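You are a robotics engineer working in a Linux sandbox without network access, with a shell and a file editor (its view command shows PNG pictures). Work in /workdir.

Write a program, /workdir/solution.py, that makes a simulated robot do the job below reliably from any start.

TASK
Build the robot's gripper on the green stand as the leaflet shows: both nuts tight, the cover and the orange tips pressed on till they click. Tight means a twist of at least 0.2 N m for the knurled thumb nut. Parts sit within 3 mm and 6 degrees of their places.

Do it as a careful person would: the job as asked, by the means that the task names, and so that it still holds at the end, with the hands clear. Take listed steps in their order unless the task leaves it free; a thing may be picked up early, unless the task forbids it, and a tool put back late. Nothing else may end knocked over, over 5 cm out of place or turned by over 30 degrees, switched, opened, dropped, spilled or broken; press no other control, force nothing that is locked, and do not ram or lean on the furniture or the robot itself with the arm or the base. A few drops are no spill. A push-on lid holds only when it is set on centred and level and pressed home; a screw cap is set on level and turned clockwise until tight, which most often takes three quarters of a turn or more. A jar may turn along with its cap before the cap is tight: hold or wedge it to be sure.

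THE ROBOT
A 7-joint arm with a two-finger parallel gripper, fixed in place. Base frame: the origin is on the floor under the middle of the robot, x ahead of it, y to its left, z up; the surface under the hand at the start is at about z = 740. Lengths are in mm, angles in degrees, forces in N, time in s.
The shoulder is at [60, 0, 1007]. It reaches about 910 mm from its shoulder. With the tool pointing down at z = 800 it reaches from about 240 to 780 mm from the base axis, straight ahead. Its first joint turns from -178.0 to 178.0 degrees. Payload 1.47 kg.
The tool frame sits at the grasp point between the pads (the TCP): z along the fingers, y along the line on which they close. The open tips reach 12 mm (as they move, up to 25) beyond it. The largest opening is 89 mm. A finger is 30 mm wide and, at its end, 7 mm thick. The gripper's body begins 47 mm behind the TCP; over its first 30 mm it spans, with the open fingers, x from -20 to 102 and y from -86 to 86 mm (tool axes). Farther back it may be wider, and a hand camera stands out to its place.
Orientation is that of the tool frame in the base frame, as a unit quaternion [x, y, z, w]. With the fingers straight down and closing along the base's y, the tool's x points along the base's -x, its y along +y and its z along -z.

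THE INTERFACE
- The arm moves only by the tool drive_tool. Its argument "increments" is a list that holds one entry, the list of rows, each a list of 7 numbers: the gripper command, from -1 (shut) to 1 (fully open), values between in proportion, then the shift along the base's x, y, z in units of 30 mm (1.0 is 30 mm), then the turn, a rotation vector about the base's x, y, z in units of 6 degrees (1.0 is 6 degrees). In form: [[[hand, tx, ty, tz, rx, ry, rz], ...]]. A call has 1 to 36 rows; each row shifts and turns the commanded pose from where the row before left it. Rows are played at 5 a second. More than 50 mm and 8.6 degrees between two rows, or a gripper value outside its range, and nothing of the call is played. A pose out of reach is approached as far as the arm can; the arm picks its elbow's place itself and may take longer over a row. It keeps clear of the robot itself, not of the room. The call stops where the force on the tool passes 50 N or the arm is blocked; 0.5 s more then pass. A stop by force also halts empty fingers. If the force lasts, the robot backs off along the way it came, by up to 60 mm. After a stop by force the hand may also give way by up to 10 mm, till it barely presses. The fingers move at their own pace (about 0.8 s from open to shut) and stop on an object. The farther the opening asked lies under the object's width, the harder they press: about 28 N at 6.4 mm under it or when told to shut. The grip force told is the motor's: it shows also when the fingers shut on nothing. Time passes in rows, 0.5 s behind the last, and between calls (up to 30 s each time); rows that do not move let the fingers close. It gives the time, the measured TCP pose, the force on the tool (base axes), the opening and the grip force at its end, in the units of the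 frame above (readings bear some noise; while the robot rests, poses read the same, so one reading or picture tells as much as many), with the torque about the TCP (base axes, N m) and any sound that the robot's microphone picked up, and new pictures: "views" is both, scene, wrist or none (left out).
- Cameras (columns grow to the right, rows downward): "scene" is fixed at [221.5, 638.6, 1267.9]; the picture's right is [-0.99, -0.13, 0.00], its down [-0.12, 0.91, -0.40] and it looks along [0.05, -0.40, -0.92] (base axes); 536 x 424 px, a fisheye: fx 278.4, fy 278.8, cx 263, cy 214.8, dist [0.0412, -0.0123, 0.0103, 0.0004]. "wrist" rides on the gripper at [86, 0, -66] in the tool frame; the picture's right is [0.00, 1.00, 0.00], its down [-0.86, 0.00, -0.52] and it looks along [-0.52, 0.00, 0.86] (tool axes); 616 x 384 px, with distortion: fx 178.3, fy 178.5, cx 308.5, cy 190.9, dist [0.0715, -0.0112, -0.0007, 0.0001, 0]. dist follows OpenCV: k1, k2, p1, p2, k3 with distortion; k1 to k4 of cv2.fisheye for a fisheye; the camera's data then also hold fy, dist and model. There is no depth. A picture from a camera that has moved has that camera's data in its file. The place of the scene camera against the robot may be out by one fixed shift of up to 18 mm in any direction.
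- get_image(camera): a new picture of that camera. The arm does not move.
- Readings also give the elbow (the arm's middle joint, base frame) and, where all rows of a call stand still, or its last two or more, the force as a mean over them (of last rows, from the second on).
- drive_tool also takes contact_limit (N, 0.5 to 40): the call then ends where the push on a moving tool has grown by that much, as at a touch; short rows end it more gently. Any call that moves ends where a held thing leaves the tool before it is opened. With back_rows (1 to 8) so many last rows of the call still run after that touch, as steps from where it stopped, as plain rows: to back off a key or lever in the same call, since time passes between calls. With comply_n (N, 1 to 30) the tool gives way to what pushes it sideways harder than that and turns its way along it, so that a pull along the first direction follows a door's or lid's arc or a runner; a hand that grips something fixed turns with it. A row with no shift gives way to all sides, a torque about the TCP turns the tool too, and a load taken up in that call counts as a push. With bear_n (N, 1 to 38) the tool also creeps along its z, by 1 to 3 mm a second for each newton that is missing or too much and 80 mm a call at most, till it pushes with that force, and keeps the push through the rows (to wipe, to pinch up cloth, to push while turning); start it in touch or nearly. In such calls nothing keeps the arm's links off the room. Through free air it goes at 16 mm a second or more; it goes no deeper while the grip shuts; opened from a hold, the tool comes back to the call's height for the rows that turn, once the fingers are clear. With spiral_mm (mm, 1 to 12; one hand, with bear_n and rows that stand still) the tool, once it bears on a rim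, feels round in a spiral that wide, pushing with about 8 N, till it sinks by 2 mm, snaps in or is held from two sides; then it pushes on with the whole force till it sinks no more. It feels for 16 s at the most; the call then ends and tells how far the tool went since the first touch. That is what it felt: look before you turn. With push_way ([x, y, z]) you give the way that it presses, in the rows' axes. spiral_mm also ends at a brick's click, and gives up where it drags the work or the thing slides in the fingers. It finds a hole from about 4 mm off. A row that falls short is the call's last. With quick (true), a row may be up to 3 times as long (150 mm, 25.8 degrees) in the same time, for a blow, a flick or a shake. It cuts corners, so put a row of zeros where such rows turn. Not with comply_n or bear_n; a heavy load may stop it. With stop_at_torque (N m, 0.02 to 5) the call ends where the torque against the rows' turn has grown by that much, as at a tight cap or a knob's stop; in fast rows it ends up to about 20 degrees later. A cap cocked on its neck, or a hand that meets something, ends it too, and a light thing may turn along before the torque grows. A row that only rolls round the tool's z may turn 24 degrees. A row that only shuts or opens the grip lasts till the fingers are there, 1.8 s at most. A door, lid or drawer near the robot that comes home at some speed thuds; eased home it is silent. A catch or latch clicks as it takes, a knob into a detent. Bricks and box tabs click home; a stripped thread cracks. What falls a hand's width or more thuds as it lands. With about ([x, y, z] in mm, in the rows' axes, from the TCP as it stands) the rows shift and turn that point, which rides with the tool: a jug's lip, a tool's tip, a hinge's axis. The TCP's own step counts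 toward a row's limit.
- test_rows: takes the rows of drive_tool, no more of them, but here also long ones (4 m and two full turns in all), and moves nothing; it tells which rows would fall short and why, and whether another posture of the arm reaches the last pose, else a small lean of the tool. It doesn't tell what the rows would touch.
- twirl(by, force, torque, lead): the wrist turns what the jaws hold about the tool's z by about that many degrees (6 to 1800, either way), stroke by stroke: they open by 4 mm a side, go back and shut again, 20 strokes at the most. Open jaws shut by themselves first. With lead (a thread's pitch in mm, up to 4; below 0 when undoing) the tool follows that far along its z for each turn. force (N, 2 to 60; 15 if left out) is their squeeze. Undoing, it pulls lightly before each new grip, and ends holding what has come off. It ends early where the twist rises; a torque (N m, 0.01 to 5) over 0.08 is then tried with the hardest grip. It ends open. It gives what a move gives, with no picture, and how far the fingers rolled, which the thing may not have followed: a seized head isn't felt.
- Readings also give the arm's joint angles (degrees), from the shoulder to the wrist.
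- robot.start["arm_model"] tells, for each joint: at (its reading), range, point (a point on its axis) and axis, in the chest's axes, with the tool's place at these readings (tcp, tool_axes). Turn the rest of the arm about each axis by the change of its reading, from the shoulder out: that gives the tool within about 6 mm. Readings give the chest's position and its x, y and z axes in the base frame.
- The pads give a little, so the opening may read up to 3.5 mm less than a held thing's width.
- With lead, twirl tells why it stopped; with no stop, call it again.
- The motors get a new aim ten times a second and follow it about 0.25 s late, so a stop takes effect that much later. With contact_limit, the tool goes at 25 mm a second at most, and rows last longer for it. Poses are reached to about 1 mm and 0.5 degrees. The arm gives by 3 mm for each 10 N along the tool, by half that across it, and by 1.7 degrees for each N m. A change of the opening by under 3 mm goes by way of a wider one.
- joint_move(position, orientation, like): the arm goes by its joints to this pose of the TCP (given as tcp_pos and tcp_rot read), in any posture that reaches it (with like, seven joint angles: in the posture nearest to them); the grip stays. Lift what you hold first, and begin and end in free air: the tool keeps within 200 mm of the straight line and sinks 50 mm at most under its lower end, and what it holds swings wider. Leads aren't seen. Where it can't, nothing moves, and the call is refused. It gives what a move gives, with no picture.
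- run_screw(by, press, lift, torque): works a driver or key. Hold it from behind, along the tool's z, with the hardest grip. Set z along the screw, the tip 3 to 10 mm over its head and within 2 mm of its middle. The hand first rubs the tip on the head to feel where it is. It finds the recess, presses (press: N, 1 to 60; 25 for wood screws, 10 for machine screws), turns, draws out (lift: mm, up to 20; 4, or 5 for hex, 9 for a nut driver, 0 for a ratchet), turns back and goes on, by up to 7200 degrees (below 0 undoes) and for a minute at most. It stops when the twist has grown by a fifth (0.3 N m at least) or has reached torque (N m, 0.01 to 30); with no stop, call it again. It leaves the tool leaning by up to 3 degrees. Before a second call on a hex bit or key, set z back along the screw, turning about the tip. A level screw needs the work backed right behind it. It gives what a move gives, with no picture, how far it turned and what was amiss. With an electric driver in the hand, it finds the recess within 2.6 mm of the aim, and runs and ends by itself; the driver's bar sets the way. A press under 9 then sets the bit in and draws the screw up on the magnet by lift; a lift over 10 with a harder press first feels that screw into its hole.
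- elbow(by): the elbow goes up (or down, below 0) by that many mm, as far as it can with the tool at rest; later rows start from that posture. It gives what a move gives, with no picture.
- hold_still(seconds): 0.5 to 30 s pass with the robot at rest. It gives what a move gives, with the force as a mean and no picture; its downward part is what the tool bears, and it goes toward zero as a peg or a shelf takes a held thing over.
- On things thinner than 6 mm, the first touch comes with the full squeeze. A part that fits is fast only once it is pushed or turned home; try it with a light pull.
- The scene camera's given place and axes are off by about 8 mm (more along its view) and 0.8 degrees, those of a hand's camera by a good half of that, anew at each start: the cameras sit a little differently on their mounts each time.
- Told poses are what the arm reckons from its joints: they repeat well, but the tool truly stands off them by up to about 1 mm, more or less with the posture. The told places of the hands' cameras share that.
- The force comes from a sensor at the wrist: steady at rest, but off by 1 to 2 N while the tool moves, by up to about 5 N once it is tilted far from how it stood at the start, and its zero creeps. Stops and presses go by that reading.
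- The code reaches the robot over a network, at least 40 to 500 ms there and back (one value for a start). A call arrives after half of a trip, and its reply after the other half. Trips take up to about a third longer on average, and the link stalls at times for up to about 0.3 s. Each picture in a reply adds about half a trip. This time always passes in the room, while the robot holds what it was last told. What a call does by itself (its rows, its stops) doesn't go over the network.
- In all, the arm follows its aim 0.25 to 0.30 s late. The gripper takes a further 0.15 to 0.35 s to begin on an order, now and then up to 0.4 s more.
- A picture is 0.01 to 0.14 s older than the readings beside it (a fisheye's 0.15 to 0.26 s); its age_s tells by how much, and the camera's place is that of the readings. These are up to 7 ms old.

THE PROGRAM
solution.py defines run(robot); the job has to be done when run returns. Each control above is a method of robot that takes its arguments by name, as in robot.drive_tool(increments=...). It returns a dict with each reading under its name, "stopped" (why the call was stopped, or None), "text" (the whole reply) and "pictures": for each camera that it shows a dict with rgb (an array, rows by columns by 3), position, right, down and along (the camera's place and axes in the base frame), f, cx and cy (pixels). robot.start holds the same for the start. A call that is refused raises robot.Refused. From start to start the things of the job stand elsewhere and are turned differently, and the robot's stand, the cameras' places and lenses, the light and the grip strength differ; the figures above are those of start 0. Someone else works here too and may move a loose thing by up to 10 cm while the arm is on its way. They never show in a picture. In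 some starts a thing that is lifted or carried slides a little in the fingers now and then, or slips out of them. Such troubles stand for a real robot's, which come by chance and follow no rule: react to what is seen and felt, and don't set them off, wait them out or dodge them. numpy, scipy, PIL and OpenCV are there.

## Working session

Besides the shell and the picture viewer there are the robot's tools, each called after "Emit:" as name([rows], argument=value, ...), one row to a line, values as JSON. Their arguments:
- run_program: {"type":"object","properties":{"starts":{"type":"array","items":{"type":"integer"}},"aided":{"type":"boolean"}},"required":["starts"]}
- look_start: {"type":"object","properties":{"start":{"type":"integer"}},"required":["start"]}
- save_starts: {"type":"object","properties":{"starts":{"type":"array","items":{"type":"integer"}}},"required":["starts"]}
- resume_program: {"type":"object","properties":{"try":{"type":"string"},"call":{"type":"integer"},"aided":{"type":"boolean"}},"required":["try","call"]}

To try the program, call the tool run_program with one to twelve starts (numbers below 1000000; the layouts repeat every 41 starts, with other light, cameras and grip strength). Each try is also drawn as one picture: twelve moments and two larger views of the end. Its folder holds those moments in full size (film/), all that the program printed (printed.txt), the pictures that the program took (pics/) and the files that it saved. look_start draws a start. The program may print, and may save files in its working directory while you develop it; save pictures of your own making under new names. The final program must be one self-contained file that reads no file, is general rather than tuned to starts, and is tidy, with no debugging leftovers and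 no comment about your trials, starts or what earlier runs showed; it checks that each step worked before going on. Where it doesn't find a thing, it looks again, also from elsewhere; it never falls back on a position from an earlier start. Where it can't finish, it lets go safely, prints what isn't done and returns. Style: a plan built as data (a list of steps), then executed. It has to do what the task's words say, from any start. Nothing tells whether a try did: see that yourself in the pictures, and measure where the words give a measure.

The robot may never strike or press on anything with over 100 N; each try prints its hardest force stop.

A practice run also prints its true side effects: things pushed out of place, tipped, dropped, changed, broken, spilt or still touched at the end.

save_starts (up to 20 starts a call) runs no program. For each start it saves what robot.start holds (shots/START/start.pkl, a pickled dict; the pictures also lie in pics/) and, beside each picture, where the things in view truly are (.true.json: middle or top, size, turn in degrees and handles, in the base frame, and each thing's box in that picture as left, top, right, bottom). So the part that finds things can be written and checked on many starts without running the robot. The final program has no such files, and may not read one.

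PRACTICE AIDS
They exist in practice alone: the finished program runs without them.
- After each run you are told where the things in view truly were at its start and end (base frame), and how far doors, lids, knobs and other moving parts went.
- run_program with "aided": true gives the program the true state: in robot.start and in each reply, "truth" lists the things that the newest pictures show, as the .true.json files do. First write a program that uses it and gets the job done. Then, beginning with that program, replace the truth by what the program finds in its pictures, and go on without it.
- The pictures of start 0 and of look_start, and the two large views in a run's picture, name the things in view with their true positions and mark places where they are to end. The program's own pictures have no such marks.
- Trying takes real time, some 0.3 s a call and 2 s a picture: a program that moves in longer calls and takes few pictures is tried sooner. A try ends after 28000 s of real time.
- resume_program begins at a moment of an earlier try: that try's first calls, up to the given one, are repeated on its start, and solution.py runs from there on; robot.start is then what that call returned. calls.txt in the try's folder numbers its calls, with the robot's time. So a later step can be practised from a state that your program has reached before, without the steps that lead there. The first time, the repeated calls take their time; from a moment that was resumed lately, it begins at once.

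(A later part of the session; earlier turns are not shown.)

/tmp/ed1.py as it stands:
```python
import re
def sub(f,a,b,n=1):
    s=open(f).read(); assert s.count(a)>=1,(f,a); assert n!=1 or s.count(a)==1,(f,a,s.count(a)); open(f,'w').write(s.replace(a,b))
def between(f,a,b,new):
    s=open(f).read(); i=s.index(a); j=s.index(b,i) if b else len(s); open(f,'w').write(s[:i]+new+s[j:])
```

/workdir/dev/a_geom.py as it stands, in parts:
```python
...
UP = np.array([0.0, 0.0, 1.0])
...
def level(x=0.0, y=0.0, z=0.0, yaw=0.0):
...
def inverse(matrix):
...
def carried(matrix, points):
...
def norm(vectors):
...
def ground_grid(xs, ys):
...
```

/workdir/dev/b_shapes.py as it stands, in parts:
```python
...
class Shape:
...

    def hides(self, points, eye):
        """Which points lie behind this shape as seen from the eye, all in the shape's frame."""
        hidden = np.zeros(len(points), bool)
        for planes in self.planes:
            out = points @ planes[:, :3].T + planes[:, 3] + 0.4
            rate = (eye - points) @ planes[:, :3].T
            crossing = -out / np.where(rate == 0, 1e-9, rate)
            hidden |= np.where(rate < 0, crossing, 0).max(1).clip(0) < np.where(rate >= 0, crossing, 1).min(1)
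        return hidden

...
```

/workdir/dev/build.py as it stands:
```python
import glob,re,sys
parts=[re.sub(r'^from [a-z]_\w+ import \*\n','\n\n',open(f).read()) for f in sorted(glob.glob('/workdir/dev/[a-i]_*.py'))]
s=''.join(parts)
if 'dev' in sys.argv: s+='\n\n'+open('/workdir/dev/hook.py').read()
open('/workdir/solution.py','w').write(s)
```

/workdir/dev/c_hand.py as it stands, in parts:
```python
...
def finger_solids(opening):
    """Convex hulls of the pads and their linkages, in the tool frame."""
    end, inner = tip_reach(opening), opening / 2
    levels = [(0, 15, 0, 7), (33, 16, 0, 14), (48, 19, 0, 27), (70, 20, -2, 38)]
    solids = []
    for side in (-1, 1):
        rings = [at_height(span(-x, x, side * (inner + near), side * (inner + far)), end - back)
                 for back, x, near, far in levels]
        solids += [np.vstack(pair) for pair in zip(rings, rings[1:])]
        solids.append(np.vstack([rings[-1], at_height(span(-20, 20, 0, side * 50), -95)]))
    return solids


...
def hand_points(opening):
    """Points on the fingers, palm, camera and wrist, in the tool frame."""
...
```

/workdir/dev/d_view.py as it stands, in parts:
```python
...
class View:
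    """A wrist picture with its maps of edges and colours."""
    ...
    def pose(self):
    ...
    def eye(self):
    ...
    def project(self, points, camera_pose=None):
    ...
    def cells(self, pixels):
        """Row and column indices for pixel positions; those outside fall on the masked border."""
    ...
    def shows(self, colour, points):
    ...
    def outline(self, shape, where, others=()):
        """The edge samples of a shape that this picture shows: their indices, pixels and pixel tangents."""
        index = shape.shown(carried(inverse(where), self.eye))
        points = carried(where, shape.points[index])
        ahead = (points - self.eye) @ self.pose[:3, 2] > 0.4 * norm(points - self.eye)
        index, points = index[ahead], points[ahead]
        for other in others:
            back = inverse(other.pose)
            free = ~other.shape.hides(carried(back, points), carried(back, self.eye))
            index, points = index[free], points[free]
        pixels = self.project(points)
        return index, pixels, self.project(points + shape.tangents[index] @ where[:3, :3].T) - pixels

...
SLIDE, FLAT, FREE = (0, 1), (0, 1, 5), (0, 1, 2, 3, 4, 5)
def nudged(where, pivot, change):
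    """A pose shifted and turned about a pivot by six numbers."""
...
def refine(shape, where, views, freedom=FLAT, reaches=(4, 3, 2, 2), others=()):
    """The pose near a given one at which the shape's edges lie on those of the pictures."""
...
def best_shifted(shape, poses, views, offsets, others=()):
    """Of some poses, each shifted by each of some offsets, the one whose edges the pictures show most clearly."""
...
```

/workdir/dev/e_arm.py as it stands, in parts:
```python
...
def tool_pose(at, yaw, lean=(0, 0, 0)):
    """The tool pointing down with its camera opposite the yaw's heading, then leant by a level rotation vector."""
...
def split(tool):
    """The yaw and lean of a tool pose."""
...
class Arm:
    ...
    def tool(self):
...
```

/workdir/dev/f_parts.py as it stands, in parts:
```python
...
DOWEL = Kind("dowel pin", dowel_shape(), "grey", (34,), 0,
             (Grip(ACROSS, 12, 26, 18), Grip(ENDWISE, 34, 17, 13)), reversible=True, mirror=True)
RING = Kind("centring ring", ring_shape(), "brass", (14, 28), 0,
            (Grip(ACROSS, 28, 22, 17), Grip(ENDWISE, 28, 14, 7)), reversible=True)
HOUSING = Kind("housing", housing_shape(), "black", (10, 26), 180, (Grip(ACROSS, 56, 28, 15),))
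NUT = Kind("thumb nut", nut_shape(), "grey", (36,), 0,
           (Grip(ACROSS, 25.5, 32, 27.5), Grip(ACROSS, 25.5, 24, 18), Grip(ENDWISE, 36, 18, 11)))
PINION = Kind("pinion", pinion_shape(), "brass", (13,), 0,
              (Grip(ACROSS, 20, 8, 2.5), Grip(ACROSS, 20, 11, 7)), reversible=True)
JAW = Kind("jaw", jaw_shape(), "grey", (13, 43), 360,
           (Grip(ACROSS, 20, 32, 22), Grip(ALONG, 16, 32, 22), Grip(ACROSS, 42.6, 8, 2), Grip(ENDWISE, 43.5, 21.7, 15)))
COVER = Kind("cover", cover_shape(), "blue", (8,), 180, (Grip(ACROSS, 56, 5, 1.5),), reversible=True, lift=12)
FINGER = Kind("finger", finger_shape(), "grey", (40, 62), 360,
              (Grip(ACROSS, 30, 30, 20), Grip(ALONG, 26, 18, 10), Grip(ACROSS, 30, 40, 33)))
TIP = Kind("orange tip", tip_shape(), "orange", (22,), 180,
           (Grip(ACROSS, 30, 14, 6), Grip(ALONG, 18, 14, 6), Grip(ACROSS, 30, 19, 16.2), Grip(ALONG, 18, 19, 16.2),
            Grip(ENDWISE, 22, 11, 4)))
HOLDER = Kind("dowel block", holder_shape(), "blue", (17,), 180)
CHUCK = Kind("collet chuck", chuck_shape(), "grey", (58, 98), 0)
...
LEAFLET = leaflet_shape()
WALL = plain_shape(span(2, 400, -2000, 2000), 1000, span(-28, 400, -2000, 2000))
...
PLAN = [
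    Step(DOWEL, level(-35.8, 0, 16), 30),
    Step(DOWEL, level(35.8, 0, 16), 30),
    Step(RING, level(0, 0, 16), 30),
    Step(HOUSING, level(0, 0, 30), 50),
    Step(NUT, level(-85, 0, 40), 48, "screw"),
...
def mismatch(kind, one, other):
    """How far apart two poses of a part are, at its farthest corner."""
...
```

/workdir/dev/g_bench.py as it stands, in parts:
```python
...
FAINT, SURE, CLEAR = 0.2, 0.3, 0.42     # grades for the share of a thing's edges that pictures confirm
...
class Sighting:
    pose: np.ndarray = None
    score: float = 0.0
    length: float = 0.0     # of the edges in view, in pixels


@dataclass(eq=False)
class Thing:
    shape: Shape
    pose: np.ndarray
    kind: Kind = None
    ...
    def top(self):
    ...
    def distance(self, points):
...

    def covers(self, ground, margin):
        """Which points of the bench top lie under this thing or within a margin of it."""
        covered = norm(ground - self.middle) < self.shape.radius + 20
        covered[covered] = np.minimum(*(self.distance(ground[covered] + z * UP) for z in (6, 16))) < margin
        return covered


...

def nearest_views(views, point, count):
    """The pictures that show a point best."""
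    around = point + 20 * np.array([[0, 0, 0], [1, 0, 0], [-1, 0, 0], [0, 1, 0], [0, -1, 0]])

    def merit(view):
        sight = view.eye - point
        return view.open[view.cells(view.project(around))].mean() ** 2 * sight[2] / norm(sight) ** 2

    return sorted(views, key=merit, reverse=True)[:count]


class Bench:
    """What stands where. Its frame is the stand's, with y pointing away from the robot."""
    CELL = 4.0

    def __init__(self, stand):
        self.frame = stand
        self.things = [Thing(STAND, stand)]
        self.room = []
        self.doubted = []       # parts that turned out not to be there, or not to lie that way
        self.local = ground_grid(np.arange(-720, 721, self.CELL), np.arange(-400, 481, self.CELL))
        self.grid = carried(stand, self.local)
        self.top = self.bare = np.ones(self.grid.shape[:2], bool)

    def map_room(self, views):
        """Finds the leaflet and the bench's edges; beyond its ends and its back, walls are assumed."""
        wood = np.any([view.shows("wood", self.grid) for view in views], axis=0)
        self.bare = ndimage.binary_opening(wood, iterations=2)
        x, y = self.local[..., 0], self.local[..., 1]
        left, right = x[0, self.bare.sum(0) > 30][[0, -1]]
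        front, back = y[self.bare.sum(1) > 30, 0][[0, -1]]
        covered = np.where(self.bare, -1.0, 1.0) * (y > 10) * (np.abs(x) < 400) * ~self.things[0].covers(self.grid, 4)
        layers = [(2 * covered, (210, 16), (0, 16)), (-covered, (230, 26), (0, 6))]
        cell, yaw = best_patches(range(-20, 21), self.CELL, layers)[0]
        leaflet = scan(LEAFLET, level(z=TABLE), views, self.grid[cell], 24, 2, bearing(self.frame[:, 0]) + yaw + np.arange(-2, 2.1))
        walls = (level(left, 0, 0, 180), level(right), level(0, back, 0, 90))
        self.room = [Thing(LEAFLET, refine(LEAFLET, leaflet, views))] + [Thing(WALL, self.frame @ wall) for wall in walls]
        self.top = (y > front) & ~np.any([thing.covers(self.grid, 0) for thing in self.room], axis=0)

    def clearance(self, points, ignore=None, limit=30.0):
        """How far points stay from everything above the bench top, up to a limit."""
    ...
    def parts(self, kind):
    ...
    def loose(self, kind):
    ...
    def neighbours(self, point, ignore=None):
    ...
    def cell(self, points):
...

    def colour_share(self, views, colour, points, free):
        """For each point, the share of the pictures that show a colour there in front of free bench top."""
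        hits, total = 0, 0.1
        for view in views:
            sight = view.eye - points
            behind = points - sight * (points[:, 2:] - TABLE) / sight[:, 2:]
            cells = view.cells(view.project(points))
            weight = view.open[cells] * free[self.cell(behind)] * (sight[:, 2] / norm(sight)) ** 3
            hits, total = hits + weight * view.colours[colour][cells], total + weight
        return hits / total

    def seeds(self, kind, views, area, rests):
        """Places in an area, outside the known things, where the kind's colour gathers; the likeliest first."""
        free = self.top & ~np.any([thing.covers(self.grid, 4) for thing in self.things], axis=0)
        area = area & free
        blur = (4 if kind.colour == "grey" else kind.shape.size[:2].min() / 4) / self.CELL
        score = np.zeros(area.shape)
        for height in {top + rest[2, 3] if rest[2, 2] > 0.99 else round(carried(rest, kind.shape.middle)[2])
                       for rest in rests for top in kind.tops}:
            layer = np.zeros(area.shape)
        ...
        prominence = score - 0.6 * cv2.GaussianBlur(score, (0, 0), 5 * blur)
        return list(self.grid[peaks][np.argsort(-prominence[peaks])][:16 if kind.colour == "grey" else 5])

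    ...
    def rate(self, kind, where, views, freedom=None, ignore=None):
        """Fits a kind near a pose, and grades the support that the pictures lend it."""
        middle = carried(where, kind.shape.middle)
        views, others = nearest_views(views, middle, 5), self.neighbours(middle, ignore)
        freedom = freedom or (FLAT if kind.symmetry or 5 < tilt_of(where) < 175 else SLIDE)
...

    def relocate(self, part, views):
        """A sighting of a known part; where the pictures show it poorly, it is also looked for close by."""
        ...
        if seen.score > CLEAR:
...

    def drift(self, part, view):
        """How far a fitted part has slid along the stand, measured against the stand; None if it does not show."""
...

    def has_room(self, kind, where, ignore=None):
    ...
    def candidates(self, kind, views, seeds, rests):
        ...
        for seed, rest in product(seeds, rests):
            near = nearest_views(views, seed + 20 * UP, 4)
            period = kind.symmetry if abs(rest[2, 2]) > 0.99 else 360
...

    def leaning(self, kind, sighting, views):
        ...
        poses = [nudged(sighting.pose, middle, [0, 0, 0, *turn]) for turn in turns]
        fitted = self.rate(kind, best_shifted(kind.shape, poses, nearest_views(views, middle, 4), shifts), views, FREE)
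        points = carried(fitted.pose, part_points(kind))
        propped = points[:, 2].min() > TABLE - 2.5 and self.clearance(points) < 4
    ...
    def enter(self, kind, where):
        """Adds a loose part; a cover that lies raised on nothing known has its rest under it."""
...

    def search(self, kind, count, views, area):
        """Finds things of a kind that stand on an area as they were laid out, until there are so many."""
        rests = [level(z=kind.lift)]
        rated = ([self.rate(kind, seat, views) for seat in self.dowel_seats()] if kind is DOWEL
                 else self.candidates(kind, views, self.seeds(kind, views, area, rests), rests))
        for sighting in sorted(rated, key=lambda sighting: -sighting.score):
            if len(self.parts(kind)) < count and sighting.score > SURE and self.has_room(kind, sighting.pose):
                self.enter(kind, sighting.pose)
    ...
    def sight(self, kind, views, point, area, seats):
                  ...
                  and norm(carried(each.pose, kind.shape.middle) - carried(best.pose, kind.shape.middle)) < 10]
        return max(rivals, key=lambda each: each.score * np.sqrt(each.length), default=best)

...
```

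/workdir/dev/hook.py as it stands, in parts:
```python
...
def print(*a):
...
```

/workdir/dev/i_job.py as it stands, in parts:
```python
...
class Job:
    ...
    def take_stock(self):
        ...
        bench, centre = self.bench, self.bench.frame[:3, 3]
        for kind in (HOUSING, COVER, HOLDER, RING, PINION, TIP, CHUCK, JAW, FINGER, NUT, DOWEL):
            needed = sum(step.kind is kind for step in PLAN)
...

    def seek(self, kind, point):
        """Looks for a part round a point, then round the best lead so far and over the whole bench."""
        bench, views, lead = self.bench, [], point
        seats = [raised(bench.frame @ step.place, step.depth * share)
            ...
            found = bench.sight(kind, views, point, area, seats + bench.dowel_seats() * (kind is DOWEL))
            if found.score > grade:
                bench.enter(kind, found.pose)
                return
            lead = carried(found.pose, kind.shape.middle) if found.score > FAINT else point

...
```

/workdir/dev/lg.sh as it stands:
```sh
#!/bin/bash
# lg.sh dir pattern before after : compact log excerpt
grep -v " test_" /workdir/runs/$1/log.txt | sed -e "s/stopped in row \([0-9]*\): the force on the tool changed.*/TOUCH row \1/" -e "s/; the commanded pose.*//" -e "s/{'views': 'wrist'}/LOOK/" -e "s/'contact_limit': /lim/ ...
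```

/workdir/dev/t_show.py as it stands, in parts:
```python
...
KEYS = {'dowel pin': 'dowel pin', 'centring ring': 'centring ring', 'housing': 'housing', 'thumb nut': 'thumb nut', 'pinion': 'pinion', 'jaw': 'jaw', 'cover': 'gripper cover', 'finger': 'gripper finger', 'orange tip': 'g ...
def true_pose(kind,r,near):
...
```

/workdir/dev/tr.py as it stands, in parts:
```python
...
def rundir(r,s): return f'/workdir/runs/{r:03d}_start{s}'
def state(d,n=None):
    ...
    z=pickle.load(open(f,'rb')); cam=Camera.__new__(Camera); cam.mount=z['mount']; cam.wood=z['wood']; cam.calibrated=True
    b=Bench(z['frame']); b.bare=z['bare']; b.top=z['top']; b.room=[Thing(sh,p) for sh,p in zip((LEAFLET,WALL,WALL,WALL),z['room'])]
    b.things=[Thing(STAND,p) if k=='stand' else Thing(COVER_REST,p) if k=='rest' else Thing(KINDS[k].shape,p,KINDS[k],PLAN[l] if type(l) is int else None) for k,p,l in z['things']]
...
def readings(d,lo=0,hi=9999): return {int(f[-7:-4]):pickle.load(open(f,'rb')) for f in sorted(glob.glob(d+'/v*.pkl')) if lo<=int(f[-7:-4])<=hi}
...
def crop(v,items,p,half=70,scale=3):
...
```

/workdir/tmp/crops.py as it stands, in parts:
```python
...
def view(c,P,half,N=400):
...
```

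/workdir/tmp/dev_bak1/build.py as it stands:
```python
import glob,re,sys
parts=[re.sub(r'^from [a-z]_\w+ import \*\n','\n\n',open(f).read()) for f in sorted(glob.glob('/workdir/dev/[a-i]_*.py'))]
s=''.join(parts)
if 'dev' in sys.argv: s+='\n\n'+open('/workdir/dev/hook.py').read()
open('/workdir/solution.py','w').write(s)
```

View /workdir/tmp/a.png

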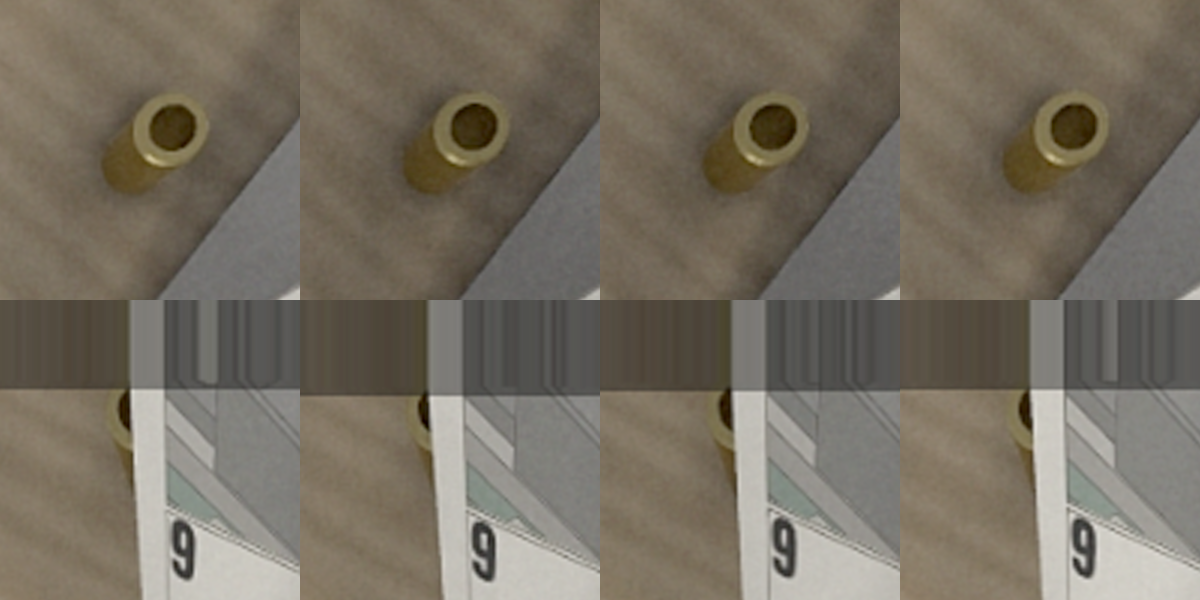

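```bash
cd /workdir/dev; W=170 ./lg.sh 019_start111 "met something" 9 1 2; grep -A40 -m2 "met something" ../runs/019_start111/log.txt | grep "^##" | cut -c1-150 | tail -9; echo ======; W=170 ./lg.sh 019_start106 "not between" 10 0 1; grep -A30 "not between" ../runs/019_start106/log.txt | grep "^##" | cut -c1-150
```

```text
415 1040.6 2 LOOK [-0.3, -45.5, 189.0] y89.7 t0.4 F [-0.1, 0.6, 0.0] w 8.4 j3,0,14 
## drift finger left 0.3 TRUE -0.1 score 0.71
## drift jaw right -0.1 TRUE -0.0 score 0.53
## grasp finger [412.7, -106.2, 31.0] y145 t0 direct True lean 0/0 to t0 w30 h0.0 p0.4 q0.3
417 1046.8 20  [412.4, -106.4, 96.8] y145.0 t0.2 F [-0.2, 0.4, 0.2] w 44.4 j-16,6,-97 
418 1048.0 2 LOOK [412.3, -106.4, 97.0] y145.0 t0.1 F [-0.5, 0.5, 0.1] w 44.4 j-16,6,-96 
## relocate finger 0.69 [-0.0, -0.3, 0.0] TRUTH d[-0.3, -0.4, 0.0] yaw-0.7 tilt0
420 1052.4 11 {lim4.0} [413.8, -106.0, 52.4] y145.4 t0.5 F [-0.3, 0.4, 0.1] w 44.4 j-17,9,-100 TOUCH row 11
## lose finger [413.0, -106.0, 31.0]
## Setback: the fingers met something on the way to the finger.
421 1054.0 4  [412.7, -106.3, 95.1] y145.4 t0.4 F [-0.4, 0.6, -0.1] w 44.4 j-18,6,-97 
--
436 1079.1 2 LOOK [434.8, -99.2, 111.6] y-77.2 t9.4 F [-0.2, 1.3, -0.1] w 8.8 j-48,19,114 
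## sight finger 0.62 [412.2, -106.2, 31.0] y145 t0 TRUTH d[0.3, -0.6, 0.0] yaw-0.1 tilt0
## grasp finger [412.2, -106.2, 31.0] y145 t0 direct True lean 0/0 to t0 w30 h0.0 p0.4 q0.4
437 1100.8 elbow  {'by': 300} [434.9, -99.0, 111.8] y-77.2 t9.4 F [-0.1, 1.2, 0.0] w 8.8 j-33,10,121 out of reach, approached as far as the arm can: row 1
439 1104.6 10  [412.2, -105.6, 96.8] y-35.0 t0.2 F [-0.1, 0.6, 0.3] w 43.6 j-25,9,80 
440 1105.8 2 LOOK [412.2, -105.6, 96.9] y-35.0 t0.2 F [-0.3, 0.7, 0.3] w 43.6 j-25,9,80 
## relocate finger 0.64 [-0.2, 0.2, 0.0] TRUTH d[0.6, -0.6, 0.0] yaw-1.2 tilt0
444 1112.0 10 {lim4.0} [411.7, -105.8, 52.1] y-33.9 t0.1 F [-0.5, 0.2, 0.3] w 43.6 j-23,13,76 TOUCH row 10
## lose finger [412.0, -106.0, 31.0]
## Setback: the fingers met something on the way to the finger.
445 1113.6 4  [411.7, -106.6, 95.3] y-33.9 t0.1 F [-0.1, 0.6, 0.2] w 43.6 j-25,9,79 
## sight finger 0.61 [412.3, -106.2, 31.0] y145 t0 TRUTH d[0.2, -0.6, 0.0] yaw-0.2 tilt0
## grasp finger [412.3, -106.2, 31.0] y145 t0 direct True lean 26/26 to t0 w30 h1.0 p1.7 q1.6
## relocate finger 0.7 [0.5, -1.9, 0.0] TRUTH d[-1.5, 0.3, 0.0] yaw-1.1 tilt0
## relocate finger 0.65 [0.3, 0.6, 0.0] TRUTH d[-1.2, -0.3, 0.0] yaw-3.2 tilt0
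## hand finger TRUTH d[-0.6, 0.2, 0.2] yaw0.2 tilt0 tool x [-0.9, 0.0, -0.4]
## gap 32.3 [0.2, -0.4]
## gap 0.1 [0.2, 0.0]
## gap 0.1 [0.2, 0.0]
## gap 0.1 [0.2, 0.0]
======
365 894.1 12  [192.7, -116.2, 97.6] y58.8 t0.1 F [0.1, 0.1, 0.9] w 43.7 j-15,-4,5 
366 895.2 2 LOOK [192.4, -115.9, 97.9] y58.9 t0.3 F [0.0, 0.1, 1.0] w 43.7 j-15,-4,5 
## relocate orange tip 0.58 [0.4, -0.6, 0.0] TRUTH d[0.3, 0.2, 0.0] yaw-1.1 tilt0
368 899.0 11 {lim4.0} [194.1, -114.7, 42.0] y58.9 t0.3 F [-0.2, 0.3, 1.0] w 43.7 j-16,0,1 
369 900.1 2 LOOK [194.2, -114.8, 42.2] y58.9 t0.3 F [0.0, 0.3, 0.8] w 43.7 j-16,0,1 
## relocate orange tip 0.05 [-0.0, 1.2, 0.0] TRUTH d[-12.4, 97.3, 0.0] yaw-9.8 tilt0
371 902.5 1  [193.3, -115.6, 40.9] y58.9 t0.3 F [-0.1, 0.1, 0.8] w 0.0 j-16,0,1 
372 903.6 2  [193.3, -115.6, 40.9] y58.9 t0.3 F [0.0, 0.2, 0.8] w 0.0 j-16,0,1 
373 905.2 1  [193.3, -115.6, 40.9] y58.9 t0.3 F [-0.1, 0.2, 0.9] w 44.5 j-16,0,1 
## lose orange tip [194.0, -115.0, 11.0]
## Setback: the orange tip is not between the fingers as it should be.
## Setback: the orange tip is not between the fingers as it should be.
## sight orange tip 0.64 [179.9, -18.6, 11.0] y-127 t0 TRUTH d[0.1, 0.6, 0.0] yaw-0.3 tilt0
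## grasp orange tip [179.9, -18.6, 11.0] y-127 t0 direct True lean 0/0 to t0 w30 h3.0 p0.1 q0.4
## relocate orange tip 0.59 [0.5, 0.0, 0.0] TRUTH d[0.1, 0.1, 0.0] yaw-1.3 tilt0
## relocate orange tip 0.55 [0.1, -0.4, 0.0] TRUTH d[-0.3, 0.0, 0.0] yaw-1.1 tilt0
## hand orange tip TRUTH d[0.0, 0.5, 0.5] yaw-0.3 tilt0 tool x [1.0, 0.0, -0.0]
## gap 28.1 [-0.1, 0.5]
```

```bash
cd /workdir/dev; grep "^##" ../runs/019_start119/log.txt | grep -v "## gap" | grep -B5 -A6 "Setback" | cut -c1-150; echo; W=170 ./lg.sh 019_start119 "did not go in" 12 0 1; echo; W=140 ./lg.sh 019_start109 " joint " 4 1 2
```

```text
## relocate dowel pin 0.56 [1.0, -0.2, 0.0] TRUTH d[-1.5, -1.1, 0.0] yaw-0.0 tilt0
## placed dowel pin TRUTH d[-0.6, -0.5, 0.0] yaw-0.0 tilt0
## grasp centring ring [170.9, 47.1, 14.0] y45 t0 direct True lean 0/0 to t0 w28 h0.0 p0.0 q0.2
## relocate centring ring 0.02 [0.2, 0.1, 0.0] TRUTH d[-77.2, 47.8, 0.0] yaw0.0 tilt0
## lose centring ring [171.0, 47.0, 14.0]
## Setback: the centring ring is not where it was.
## sight centring ring 0.53 [94.7, 96.0, 14.0] y45 t0 TRUTH d[-1.0, -1.0, 0.0] yaw0.0 tilt0
## grasp centring ring [94.7, 96.0, 14.0] y45 t0 direct True lean 0/0 to t0 w28 h0.0 p1.0 q0.2
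## relocate centring ring 0.49 [0.5, 0.2, 0.0] TRUTH d[-1.2, -1.4, 0.0] yaw0.0 tilt0
## relocate centring ring 0.5 [0.1, -1.4, 0.0] TRUTH d[-2.2, -0.5, 0.0] yaw0.0 tilt0
## hand centring ring TRUTH d[-1.6, 1.0, 0.2] yaw-0.0 tilt0 tool x [-0.9, 0.5, -0.0]
## relocate centring ring 0.48 [0.4, -0.2, 0.0] TRUTH d[-0.6, -0.7, 0.0] yaw-0.0 tilt0
--
## drift jaw right -0.5 TRUE -1.4 score 0.47
## grasp finger [244.9, 94.2, 31.0] y0 t0 direct True lean 0/0 to t0 w30 h0.0 p1.1 q0.3
## relocate finger 0.51 [-0.5, -0.1, 0.0] TRUTH d[11.7, -1.4, 0.0] yaw-180.0 tilt0
## relocate finger 0.42 [-0.2, 0.1, 0.0] TRUTH d[11.9, -1.4, 0.0] yaw-177.9 tilt0
## hand finger TRUTH d[-12.7, -0.4, 0.1] yaw-179.6 tilt0 tool x [-1.0, 0.0, -0.0]
## Setback: the finger did not go in.
## hand finger TRUTH d[3.2, 11.8, 0.6] yaw-179.4 tilt0 tool x [0.3, 1.0, -0.0]
## lose finger [272.0, -156.0, 30.0]
## sight finger 0.48 [275.8, -143.0, 31.0] y-105 t0 TRUTH d[-0.8, -0.8, 0.0] yaw0.4 tilt0
## drift finger left 0.4 TRUE -0.1 score 0.58
## drift jaw right -0.6 TRUE -0.7 score 0.49
## grasp finger [275.8, -143.0, 31.0] y-105 t0 direct True lean 0/0 to t0 w30 h0.0 p0.0 q0.4

437 1115.2 3 {lim12} [244.7, 93.5, 54.1] y-3.9 t0.0 F [0.1, -0.3, -0.9] w 29.9 j-1,1,86 
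439 1122.3 30  [36.5, -0.3, 159.4] y179.7 t0.0 F [0.4, -0.6, -1.1] w 29.9 j35,-21,-64 
440 1123.5 2 LOOK [36.4, -0.1, 159.6] y179.7 t0.0 F [0.1, -0.1, -1.1] w 29.9 j35,-21,-64 
## hand finger TRUTH d[-12.7, -0.4, 0.1] yaw-179.6 tilt0 tool x [-1.0, 0.0, -0.0]
## gap 31.8 [0.5, -0.1]
442 1127.2 14 {lim4.0} [36.2, 0.5, 143.5] y179.7 t0.1 F [0.4, 0.0, 0.1] w 29.9 j35,-22,-64 TOUCH row 8
## gap 17.3 [0.3, 0.6]
443 1130.4 12 {'bear_n': 8} [36.0, 1.2, 143.3] y179.7 t0.1 F [-0.7, -2.1, 7.2] w 29.9 j35,-22,-64 
## gap 17.1 [0.1, 1.3]
444 1147.4 12 {'bear_n': 8, 'spiral_mm': 4} [35.9, 1.4, 143.3] y179.7 t0.4 F [-0.6, 2.0, 6.3] w 29.9 j35,-22,-64 the tool went since the first touch: [0.2, 0.2, 0.0]
## gap 17.1 [-0.1, 1.6]
445 1148.8 3  [37.7, -0.1, 153.0] y179.8 t0.3 F [0.6, -0.1, -0.7] w 29.9 j35,-21,-65 
## Setback: the finger did not go in.

179 320.9 9  [217.2, -178.2, 95.7] y104.7 t65.9 F [1.0, 1.2, -1.9] w 35.5 j68,-148,47 
## lose thumb nut [212.0, -155.0, 15.0]
180 322.4 elbow  {'by': 300} [217.7, -177.9, 95.7] y104.7 t66.0 F [1.2, 1.3, -1.0] w 35.5 j72,-174,85 out of reach, approached as far as the
181 324.9 9  [217.7, -177.7, 300.4] y104.5 t65.9 F [1.4, 1.6, -1.5] w 35.5 j97,-130,77 
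182 327.5 10  [36.6, -132.0, 299.8] y104.9 t4.5 F [0.2, 0.4, -0.3] w 35.5 j137,-148,160 out of reach, approached as far as the arm can: row 
183 333.6 joint  {'position': [363.96771948976254, 430.00632935023924, 1040.0], 'orientation': [0.8880156082432211, 0.45981330941635656, -5.
185 339.0 20  [201.7, -131.6, 112.9] y-152.4 t10.6 F [0.8, -0.3, 0.2] w 7.7 j2,1,-129 
```

```bash
cd /workdir/dev; export OMP_NUM_THREADS=1; grep -h "thing collet" ../runs/019_start111/log.txt; for s in 103 106 109 112 113 114 115 116 117 118 119; do echo -n "$(grep -c 'thing collet' ../runs/019_start$s/log.txt) "; done; echo; cat > t_s.py <<'E'
from t_show import *
d=rundir(19,111); b,cam,z=state(d,420); rs=readings(d,418,440)
ims=[]
for n in (418,423,436):
    n=min(rs,key=lambda k:abs(k-n)); v=View(rs[n],cam); ims.append(crop(v,[(t.shape,t.pose) for t in b.parts(CHUCK)],carried(b.frame,np.array([440,-70,40.])),100,2))
    print([ (t['name'],carried(inverse(b.frame),np.array(t['centre'])).round().tolist(),t.get('size')) for t in rs[n]['truth'] if 'chuck' in t['name'] or 'marker' in t['name']])
T=b.frame@tool_pose((413.8,-106,52.4),145.4); print('clear',b.clearance(carried(T,hand_points(44))))
d=rundir(19,119); b,cam,z=state(d,425); rs=readings(d,426,440); print(list(rs))
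f=min(b.loose(FINGER),key=lambda p:norm(p.middle-carried(b.frame,np.array([245,94,31.])))); ims2=[]
for n in list(rs)[-3:-1]:
    v=View(rs[n],cam); w,t=true_pose(FINGER,rs[n],f.middle); print(n,b.rate(FINGER,f.pose,[v],ignore=f).score,b.rate(FINGER,w,[v],ignore=f).score)
    ims2+= [crop(v,[],f.middle,75,2),crop(v,[(FINGER.shape,f.pose)],f.middle,75,2)]
cv2.imwrite('../tmp/a.png',np.vstack([np.hstack(ims),np.hstack(ims2)]))
E
python t_s.py
```

```text
## thing collet chuck [449.7, -29.3, 0.0] y45.0 t0.0
## thing collet chuck [499.4, 70.2, 0.0] y45.0 t0.0
2 3 2 3 2 1 3 3 2 2 2 
[('bare collet chuck', [450.0, -31.0, 49.0], [63.0, 53.0, 98.0]), ('green marker ring', [490.0, -151.0, 7.0], [53.0, 53.0, 14.0]), ('bare collet chuck', [550.0, -30.0, 49.0], [63.0, 53.0, 98.0]), ('red marker ring', [579.0, -151.0, 7.0], [53.0, 53.0, 14.0]), ('bare collet chuck', [500.0, 69.0, 49.0], [63.0, 53.0, 98.0])]
[('bare collet chuck', [450.0, -31.0, 49.0], [63.0, 53.0, 98.0]), ('green marker ring', [490.0, -151.0, 7.0], [53.0, 53.0, 14.0]), ('bare collet chuck', [550.0, -30.0, 49.0], [63.0, 53.0, 98.0]), ('bare collet chuck', [500.0, 69.0, 49.0], [63.0, 53.0, 98.0])]
[('bare collet chuck', [450.0, -31.0, 49.0], [63.0, 53.0, 98.0]), ('green marker ring', [490.0, -151.0, 7.0], [53.0, 53.0, 14.0]), ('bare collet chuck', [550.0, -30.0, 49.0], [63.0, 53.0, 98.0]), ('red marker ring', [579.0, -151.0, 7.0], [53.0, 53.0, 14.0]), ('bare collet chuck', [500.0, 69.0, 49.0], [63.0, 53.0, 98.0])]
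clear 6.53981119277363
[427, 430, 433, 440]
430 0.5147319344059034 0.5545360467471976
433 0.41866574019137787 0.5208746323001912
```

View /workdir/tmp/a.png

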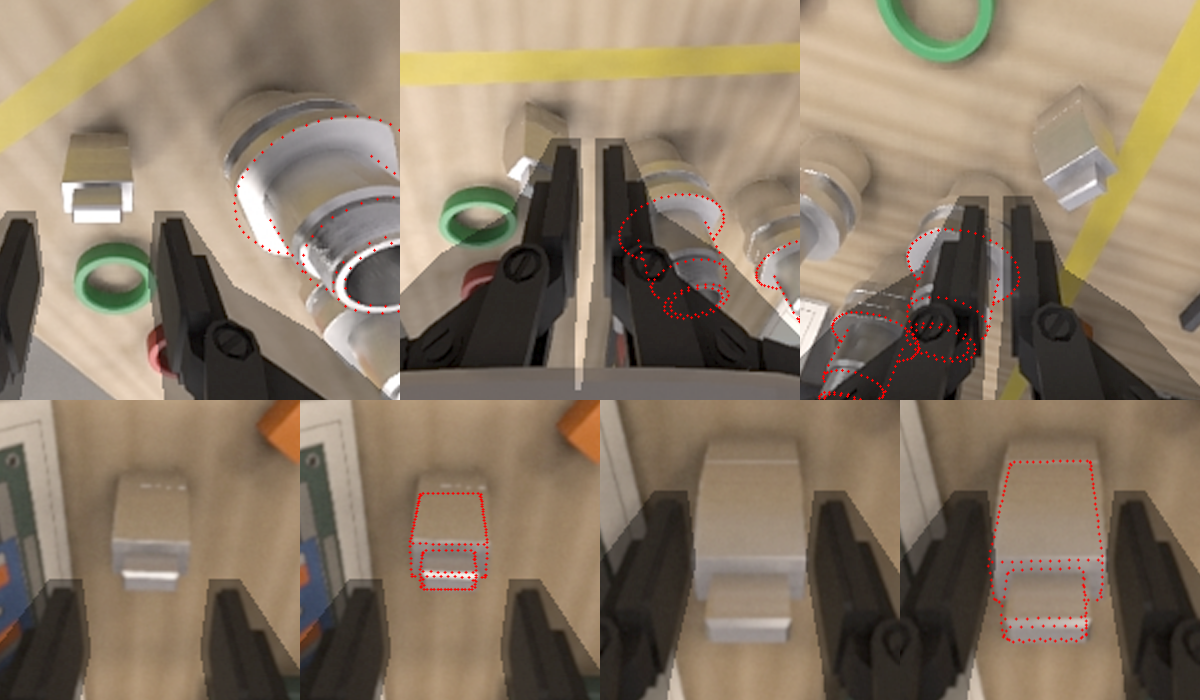

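```bash
cd /workdir/dev; export OMP_NUM_THREADS=1; cat > t_flip.py <<'E'
from t_show import *
import os
out={}
for d in sorted(glob.glob('../runs/%s_*'%sys.argv[1])):
    n=0;k=9
    for l in open(d+'/log.txt'):
        if l[0].isdigit(): n=int(l.split()[0])
        if l.startswith('## grasp'): k=0
        if l.startswith('## gap'): k=9
        for kind in (FINGER,JAW):
          if l.startswith('## relocate '+kind.name) and k<2 and 'tilt0' in l:
            b,cam,z=state(d,n); r=readings(d,n,n)[n]; v=View(r,cam); w,t=true_pose(kind,r,v.tool[:3,3]); w[2,3]=740
            b.things=[x for x in b.things if norm(x.middle-carried(w,kind.shape.middle))>25]
            a=b.rate(kind,w,[v]); sh=ground_grid(*[np.arange(-16,17,2.)]*2).reshape(-1,3)
            f=b.rate(kind,best_shifted(kind.shape,[a.pose@level(yaw=180)],[v],sh),[v])
            out.setdefault((kind.name,k),[]).append((a.score-f.score,a.score*a.length**.5/(f.score*f.length**.5+1e-9))); k+=1
for key,v in sorted(out.items()):
    v=np.array(v); print(key,len(v),np.sort(v[:,0])[:7].round(2),np.median(v[:,0]).round(2),np.sort(v[:,1])[:5].round(2))
E
python t_flip.py 018 > ../tmp/h1.txt & python t_flip.py 019 > ../tmp/h2.txt; wait; cat ../tmp/h1.txt ../tmp/h2.txt
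```

```text
('finger', 0) 22 [0.05 0.09 0.15 0.15 0.16 0.16 0.16] 0.18 [1.17 1.25 1.28 1.31 1.32]
('finger', 1) 22 [-0.06 -0.03 -0.02  0.02  0.04  0.05  0.08] 0.2 [0.94 1.01 1.03 1.12 1.14]
('jaw', 0) 21 [0.06 0.07 0.08 0.09 0.1  0.11 0.12] 0.18 [1.2  1.21 1.23 1.23 1.25]
('jaw', 1) 21 [-0.03 -0.01 -0.01  0.    0.02  0.02  0.06] 0.15 [1.09 1.14 1.14 1.14 1.16]
('finger', 0) 29 [0.   0.   0.   0.03 0.04 0.08 0.09] 0.18 [0.   0.   0.   1.15 1.15]
('finger', 1) 27 [-0.04 -0.01  0.    0.    0.    0.02  0.04] 0.14 [0.   0.   0.   0.99 1.06]
('jaw', 0) 29 [-0.24 -0.11 -0.01  0.    0.    0.02  0.06] 0.1 [0.   0.   0.1  0.19 1.17]
('jaw', 1) 28 [-0.24 -0.12 -0.03 -0.02 -0.02 -0.02 -0.02] 0.02 [0.   0.   0.11 0.14 1.11]
```

```bash
cd /workdir/dev; cat > /tmp/ed5.py <<'E'
exec(open('/tmp/ed1.py').read())
f='c_hand.py'
sub(f,'(48, 19, 0, 27), (70, 20, -2, 38)]','(48, 19, 0, 28), (70, 20, -2, 42)]')
f='d_view.py'
sub(f,'''            back = inverse(other.pose)
            free = ~other.shape.hides(carried(back, points), carried(back, self.eye))
''','''            free = ~other.hides(points, self.eye)
''')
f='g_bench.py'
sub(f,'''    length: float = 0.0     # of the edges in view, in pixels
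''','''    length: float = 0.0     # of the edges in view, in pixels

    @property
    def merit(self):
        """Decides between sightings of one thing: the more of it they explain, the better."""
        return self.score * np.sqrt(self.length)
''')
sub(f,'''    def covers(self''','''    def hides(self, points, eye):
        back = inverse(self.pose)
        return self.shape.hides(carried(back, points), carried(back, eye))

    def covers(self''')
between(f,'def nearest_views(','class Bench','')
sub(f,'''        self.room = []
''','''        self.leaflet, self.room = None, []
''')
sub(f,'''        self.room = [Thing(LEAFLET, refine(LEAFLET, leaflet, views))] + [Thing(WALL, self.frame @ wall) for wall in walls]
''','''        self.leaflet = Thing(LEAFLET, refine(LEAFLET, leaflet, views))
        self.room = [self.leaflet] + [Thing(WALL, self.frame @ wall) for wall in walls]
''')
sub(f,'''    def colour_share(self''','''    def nearest_views(self, views, point, count):
        """The pictures that show a point best."""
        around = point + 20 * np.array([[0, 0, 0], [1, 0, 0], [-1, 0, 0], [0, 1, 0], [0, -1, 0]])

        def merit(view):
            sight = view.eye - point
            shown = view.open[view.cells(view.project(around))] & ~self.leaflet.hides(around, view.eye)
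            return shown.mean() ** 2 * sight[2] / norm(sight) ** 2

        return sorted(views, key=merit, reverse=True)[:count]

    def colour_share(self''')
sub(f,'''            weight = view.open[cells] * free[self.cell(behind)] * (sight[:, 2] / norm(sight)) ** 3
''','''            shown = view.open[cells] & free[self.cell(behind)] & ~self.leaflet.hides(points, view.eye)
            weight = shown * (sight[:, 2] / norm(sight)) ** 3
''')
sub(f,'views, others = nearest_views(views, middle, 5), self.neighbours(middle, ignore)','views, others = self.nearest_views(views, middle, 5), self.neighbours(middle, ignore) + [self.leaflet]')
sub(f,'near = nearest_views(views, seed + 20 * UP, 4)','near = self.nearest_views(views, seed + 20 * UP, 4)')
sub(f,'''        fitted = self.rate(kind, best_shifted(kind.shape, poses, nearest_views(views, middle, 4), shifts), views, FREE)
''','''        where = best_shifted(kind.shape, poses, self.nearest_views(views, middle, 4), shifts)
        fitted = self.rate(kind, where, views, FREE)
''')
between(f,'    def relocate(','    def drift(','''    def nearby(self, part, views, yaws, reach):
        """The best sighting of a known part turned by one of some angles and shifted by up to a distance."""
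        poses = [nudged(part.pose, part.middle, [0, 0, 0, 0, 0, yaw]) for yaw in yaws]
        shifts = ground_grid(*[np.arange(-reach, reach + 1, 2.0)] * 2).reshape(-1, 3)
        seen = self.rate(part.kind, best_shifted(part.shape, poses, views, shifts), views, ignore=part)
        return seen if seen.score > CLEAR and self.has_room(part.kind, seen.pose, part) else Sighting()

    def relocate(self, part, views):
        """A sighting of a known part: where it was, unless it shows much better the other way round or close by."""
        seen = self.rate(part.kind, part.pose, views, ignore=part)
        flipped = self.nearby(part, views, [180], 20) if part.kind.symmetry == 360 else Sighting()
        moved = self.nearby(part, views, range(-15, 16, 5), 46) if seen.score < CLEAR else Sighting()
        if moved.score > seen.score + 0.2:
            seen = moved
        return flipped if flipped.merit > 1.12 * seen.merit else seen

''')
sub(f,'def search(self, kind, count, views, area):','def search(self, kind, count, views, area, grade=SURE):')
sub(f,'''        rests = [level(z=kind.lift)]
        rated = ([''','''        if len(self.parts(kind)) >= count:
            return
        rests = [level(z=kind.lift)]
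        rated = ([''')
sub(f,'sighting.score > SURE and self.has_room','sighting.score > grade and self.has_room')
sub(f,'key=lambda each: each.score * np.sqrt(each.length), default=best','key=lambda each: each.merit, default=best')
f='i_job.py'
between(f,'        for kind in (HOUSING, COVER, HOLDER','    def seek(','''        needed = Counter(step.kind for step in PLAN)
        for grade, kind in product((CLEAR, SURE), (HOUSING, COVER, HOLDER, RING, PINION, TIP, CHUCK, JAW, FINGER, NUT, DOWEL)):
            area = bench.around(centre, 700 if kind is CHUCK else 520)
            bench.search(kind, needed[kind] or (4 if kind is CHUCK else 1), views, area, grade)
        self.missing = [(kind, centre) for kind in needed for _ in range(needed[kind] - len(bench.parts(kind)))]

''')
sub(f,'bench, views, lead = self.bench, [], point','bench, views, lead, best = self.bench, [], point, Sighting()')
sub(f,'''            if found.score > grade:
                bench.enter(kind, found.pose)
                return
''','''            best = found if found.score > SURE else best
            if best.score > grade:
                bench.enter(kind, best.pose)
                return
''')
sub('a_geom.py','import re\n','import re\nfrom collections import Counter\n')
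sub('tr.py',"zip((LEAFLET,WALL,WALL,WALL),z['room'])]","zip((LEAFLET,WALL,WALL,WALL),z['room'])]; b.leaflet=b.room[0]")
E
python /tmp/ed5.py; cat > t_stock.py <<'E'
from t_show import *
from collections import Counter
KEYS.update({'dowel block':'dowel block','collet chuck':'chuck'})
def stock(d):
    n0=int(sorted(glob.glob(d+'/s[0-9]*.pkl'))[0].split('/')[-1][1:4]); b,cam,z=state(d); R=readings(d,6,n0); V=[View(r,cam) for r in R.values()]
    b.things=b.things[:1]; centre=b.frame[:3,3]; needed=Counter(s.kind for s in PLAN); t0=time.time(); sc={}
    old=b.rate
    def rate(k,*a,**kw):
        o=old(k,*a,**kw); sc[id(o.pose)]=o.score; keep.append(o); return o
    keep=[]; b.rate=rate
    for grade,kind in product((CLEAR,SURE),(HOUSING, COVER, HOLDER, RING, PINION, TIP, CHUCK, JAW, FINGER, NUT, DOWEL)):
        b.search(kind, needed[kind] or (4 if kind is CHUCK else 1), V, b.around(centre, 700 if kind is CHUCK else 520), grade)
    tr={'truth':[t for r in R.values() for t in r['truth']]}; o=[]
    for p in b.things:
        if p.kind:
            w,t=true_pose(p.kind,tr,p.middle); w[2,3]=p.pose[2,3]; e=mismatch(p.kind,w,p.pose)
            if e>5 or sc[id(p.pose)]<0.36 and p.kind not in (DOWEL,CHUCK): o.append('%s s%.2f e%.0f'%(p.kind.name,sc[id(p.pose)],e))
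    print(d[-12:],'%.0fs'%(time.time()-t0),'chucks',len(b.parts(CHUCK)),'missing',[k.name for k in needed if len(b.parts(k))<needed[k]],o,flush=True)
for r in sys.argv[1:]:
    for d in sorted(glob.glob('../runs/%s*'%r)): stock(d)
E
export OMP_NUM_THREADS=1; python t_stock.py 018 > ../tmp/h1.txt 2>&1 & python t_stock.py 019 > ../tmp/h2.txt 2>&1; wait; cat ../tmp/h1.txt ../tmp/h2.txt
```

```text
018_start100 37s chucks 3 missing [] []
018_start101 39s chucks 4 missing [] ['collet chuck s0.31 e107']
018_start102 36s chucks 3 missing [] ['collet chuck s0.45 e101']
018_start103 44s chucks 3 missing [] []
018_start104 41s chucks 3 missing [] ['collet chuck s0.47 e100']
018_start105 36s chucks 2 missing [] []
018_start106 36s chucks 3 missing [] ['collet chuck s0.45 e112', 'collet chuck s0.34 e96']
018_start107 34s chucks 2 missing [] []
018_start108 35s chucks 3 missing [] ['collet chuck s0.49 e99']
018_start109 35s chucks 3 missing [] ['collet chuck s0.50 e101']
018_start110 36s chucks 4 missing [] ['collet chuck s0.32 e105']
018_start111 37s chucks 3 missing ['pinion'] []
019_start103 44s chucks 3 missing [] []
019_start106 39s chucks 3 missing [] ['collet chuck s0.46 e112', 'collet chuck s0.33 e96']
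019_start109 34s chucks 3 missing [] ['collet chuck s0.50 e101']
019_start111 34s chucks 3 missing ['pinion'] []
019_start112 36s chucks 3 missing [] ['collet chuck s0.34 e104']
019_start113 40s chucks 3 missing [] ['collet chuck s0.45 e101']
019_start114 37s chucks 3 missing [] []
019_start115 39s chucks 3 missing [] ['collet chuck s0.47 e100']
019_start116 36s chucks 3 missing [] []
019_start117 41s chucks 3 missing [] ['collet chuck s0.43 e100']
019_start118 44s chucks 2 missing [] []
019_start119 46s chucks 2 missing [] ['finger s0.40 e49']
```

```bash
cd /workdir/dev; export OMP_NUM_THREADS=1; grep "sight pinion" ../runs/019_start111/log.txt | cut -c1-120; cat > t_s.py <<'E'
from t_show import *
d=rundir(19,111); n0=int(sorted(glob.glob(d+'/s[0-9]*.pkl'))[0].split('/')[-1][1:4]); b,cam,z=state(d); R=readings(d,6,n0); V=[View(r,cam) for r in R.values()]
w=level(441,132,740); print(carried(inverse(b.frame),w[:3,3]).round(), b.rate(PINION,w,V).score, b.top[b.cell(w[:3,3])])
print([carried(inverse(b.frame),s).round().tolist() for s in b.seeds(PINION,V,b.around(b.frame[:3,3],520),[np.eye(4)])])
ims=[]
for v in b.nearest_views(V,w[:3,3],4):
    ims.append(crop(v,[],w[:3,3]+[0,0,7],40,3)); print(b.rate(PINION,w,[v]).score, v.shows('brass',w[:3,3]+ground_grid(*[np.arange(-7,8,2.)]*2)+[0,0,13]).mean())
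cv2.imwrite('../tmp/a.png',np.hstack(ims))
d=rundir(19,119); b,cam,z=state(d,425); rs=readings(d,426,440)
f=min(b.loose(FINGER),key=lambda p:norm(p.middle-carried(b.frame,np.array([245,94,31.]))))
for n in (430,433):
    v=View(rs[n],cam); w,t=true_pose(FINGER,rs[n],f.middle); s=b.relocate(f,[v]); print(n,s.score,mismatch(FINGER,s.pose,w))
E
python t_s.py
```

```text
## sight pinion 0.0
## sight pinion 0.0
## sight pinion 0.74 [287.2, -133.5, 6.5] y45 t0 TRUTH d[0.2, -0.9, 0.5] yaw0.0 tilt0
[ 287. -134.    0.] 0.7209644369749164 True
[[360.0, 44.0, 0.0], [372.0, 288.0, 0.0], [364.0, 224.0, 0.0], [364.0, 120.0, 0.0], [364.0, 140.0, 0.0]]
0.58223644242129 0.90625
0.6141112234204701 0.890625
0.6515948485686571 0.078125
0.5542483708206667 0.140625
430 0.5542145255115923 1.3499583740410115
433 0.5210369527441984 1.0178584795870065
```

View /workdir/tmp/a.png

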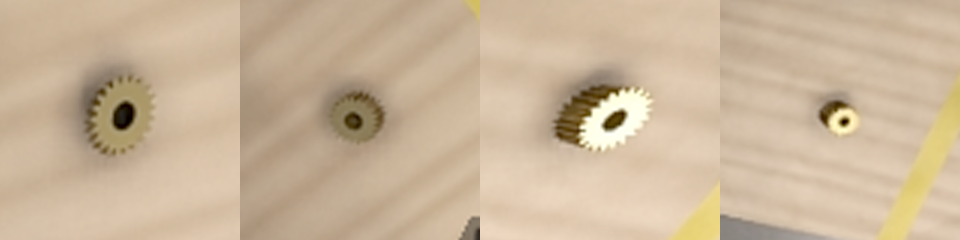

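```bash
cd /workdir/dev; sed -i 's/\[:16 if kind.colour == "grey" else 5\]/[:16 if kind.colour in ("grey", "brass") else 5]/' g_bench.py; grep -n '"brass") else' g_bench.py; python build.py dev; cd ..; python -c "import solution"; rm -f log.txt
```

```text
178:        return list(self.grid[peaks][np.argsort(-prominence[peaks])][:16 if kind.colour in ("grey", "brass") else 5])
```

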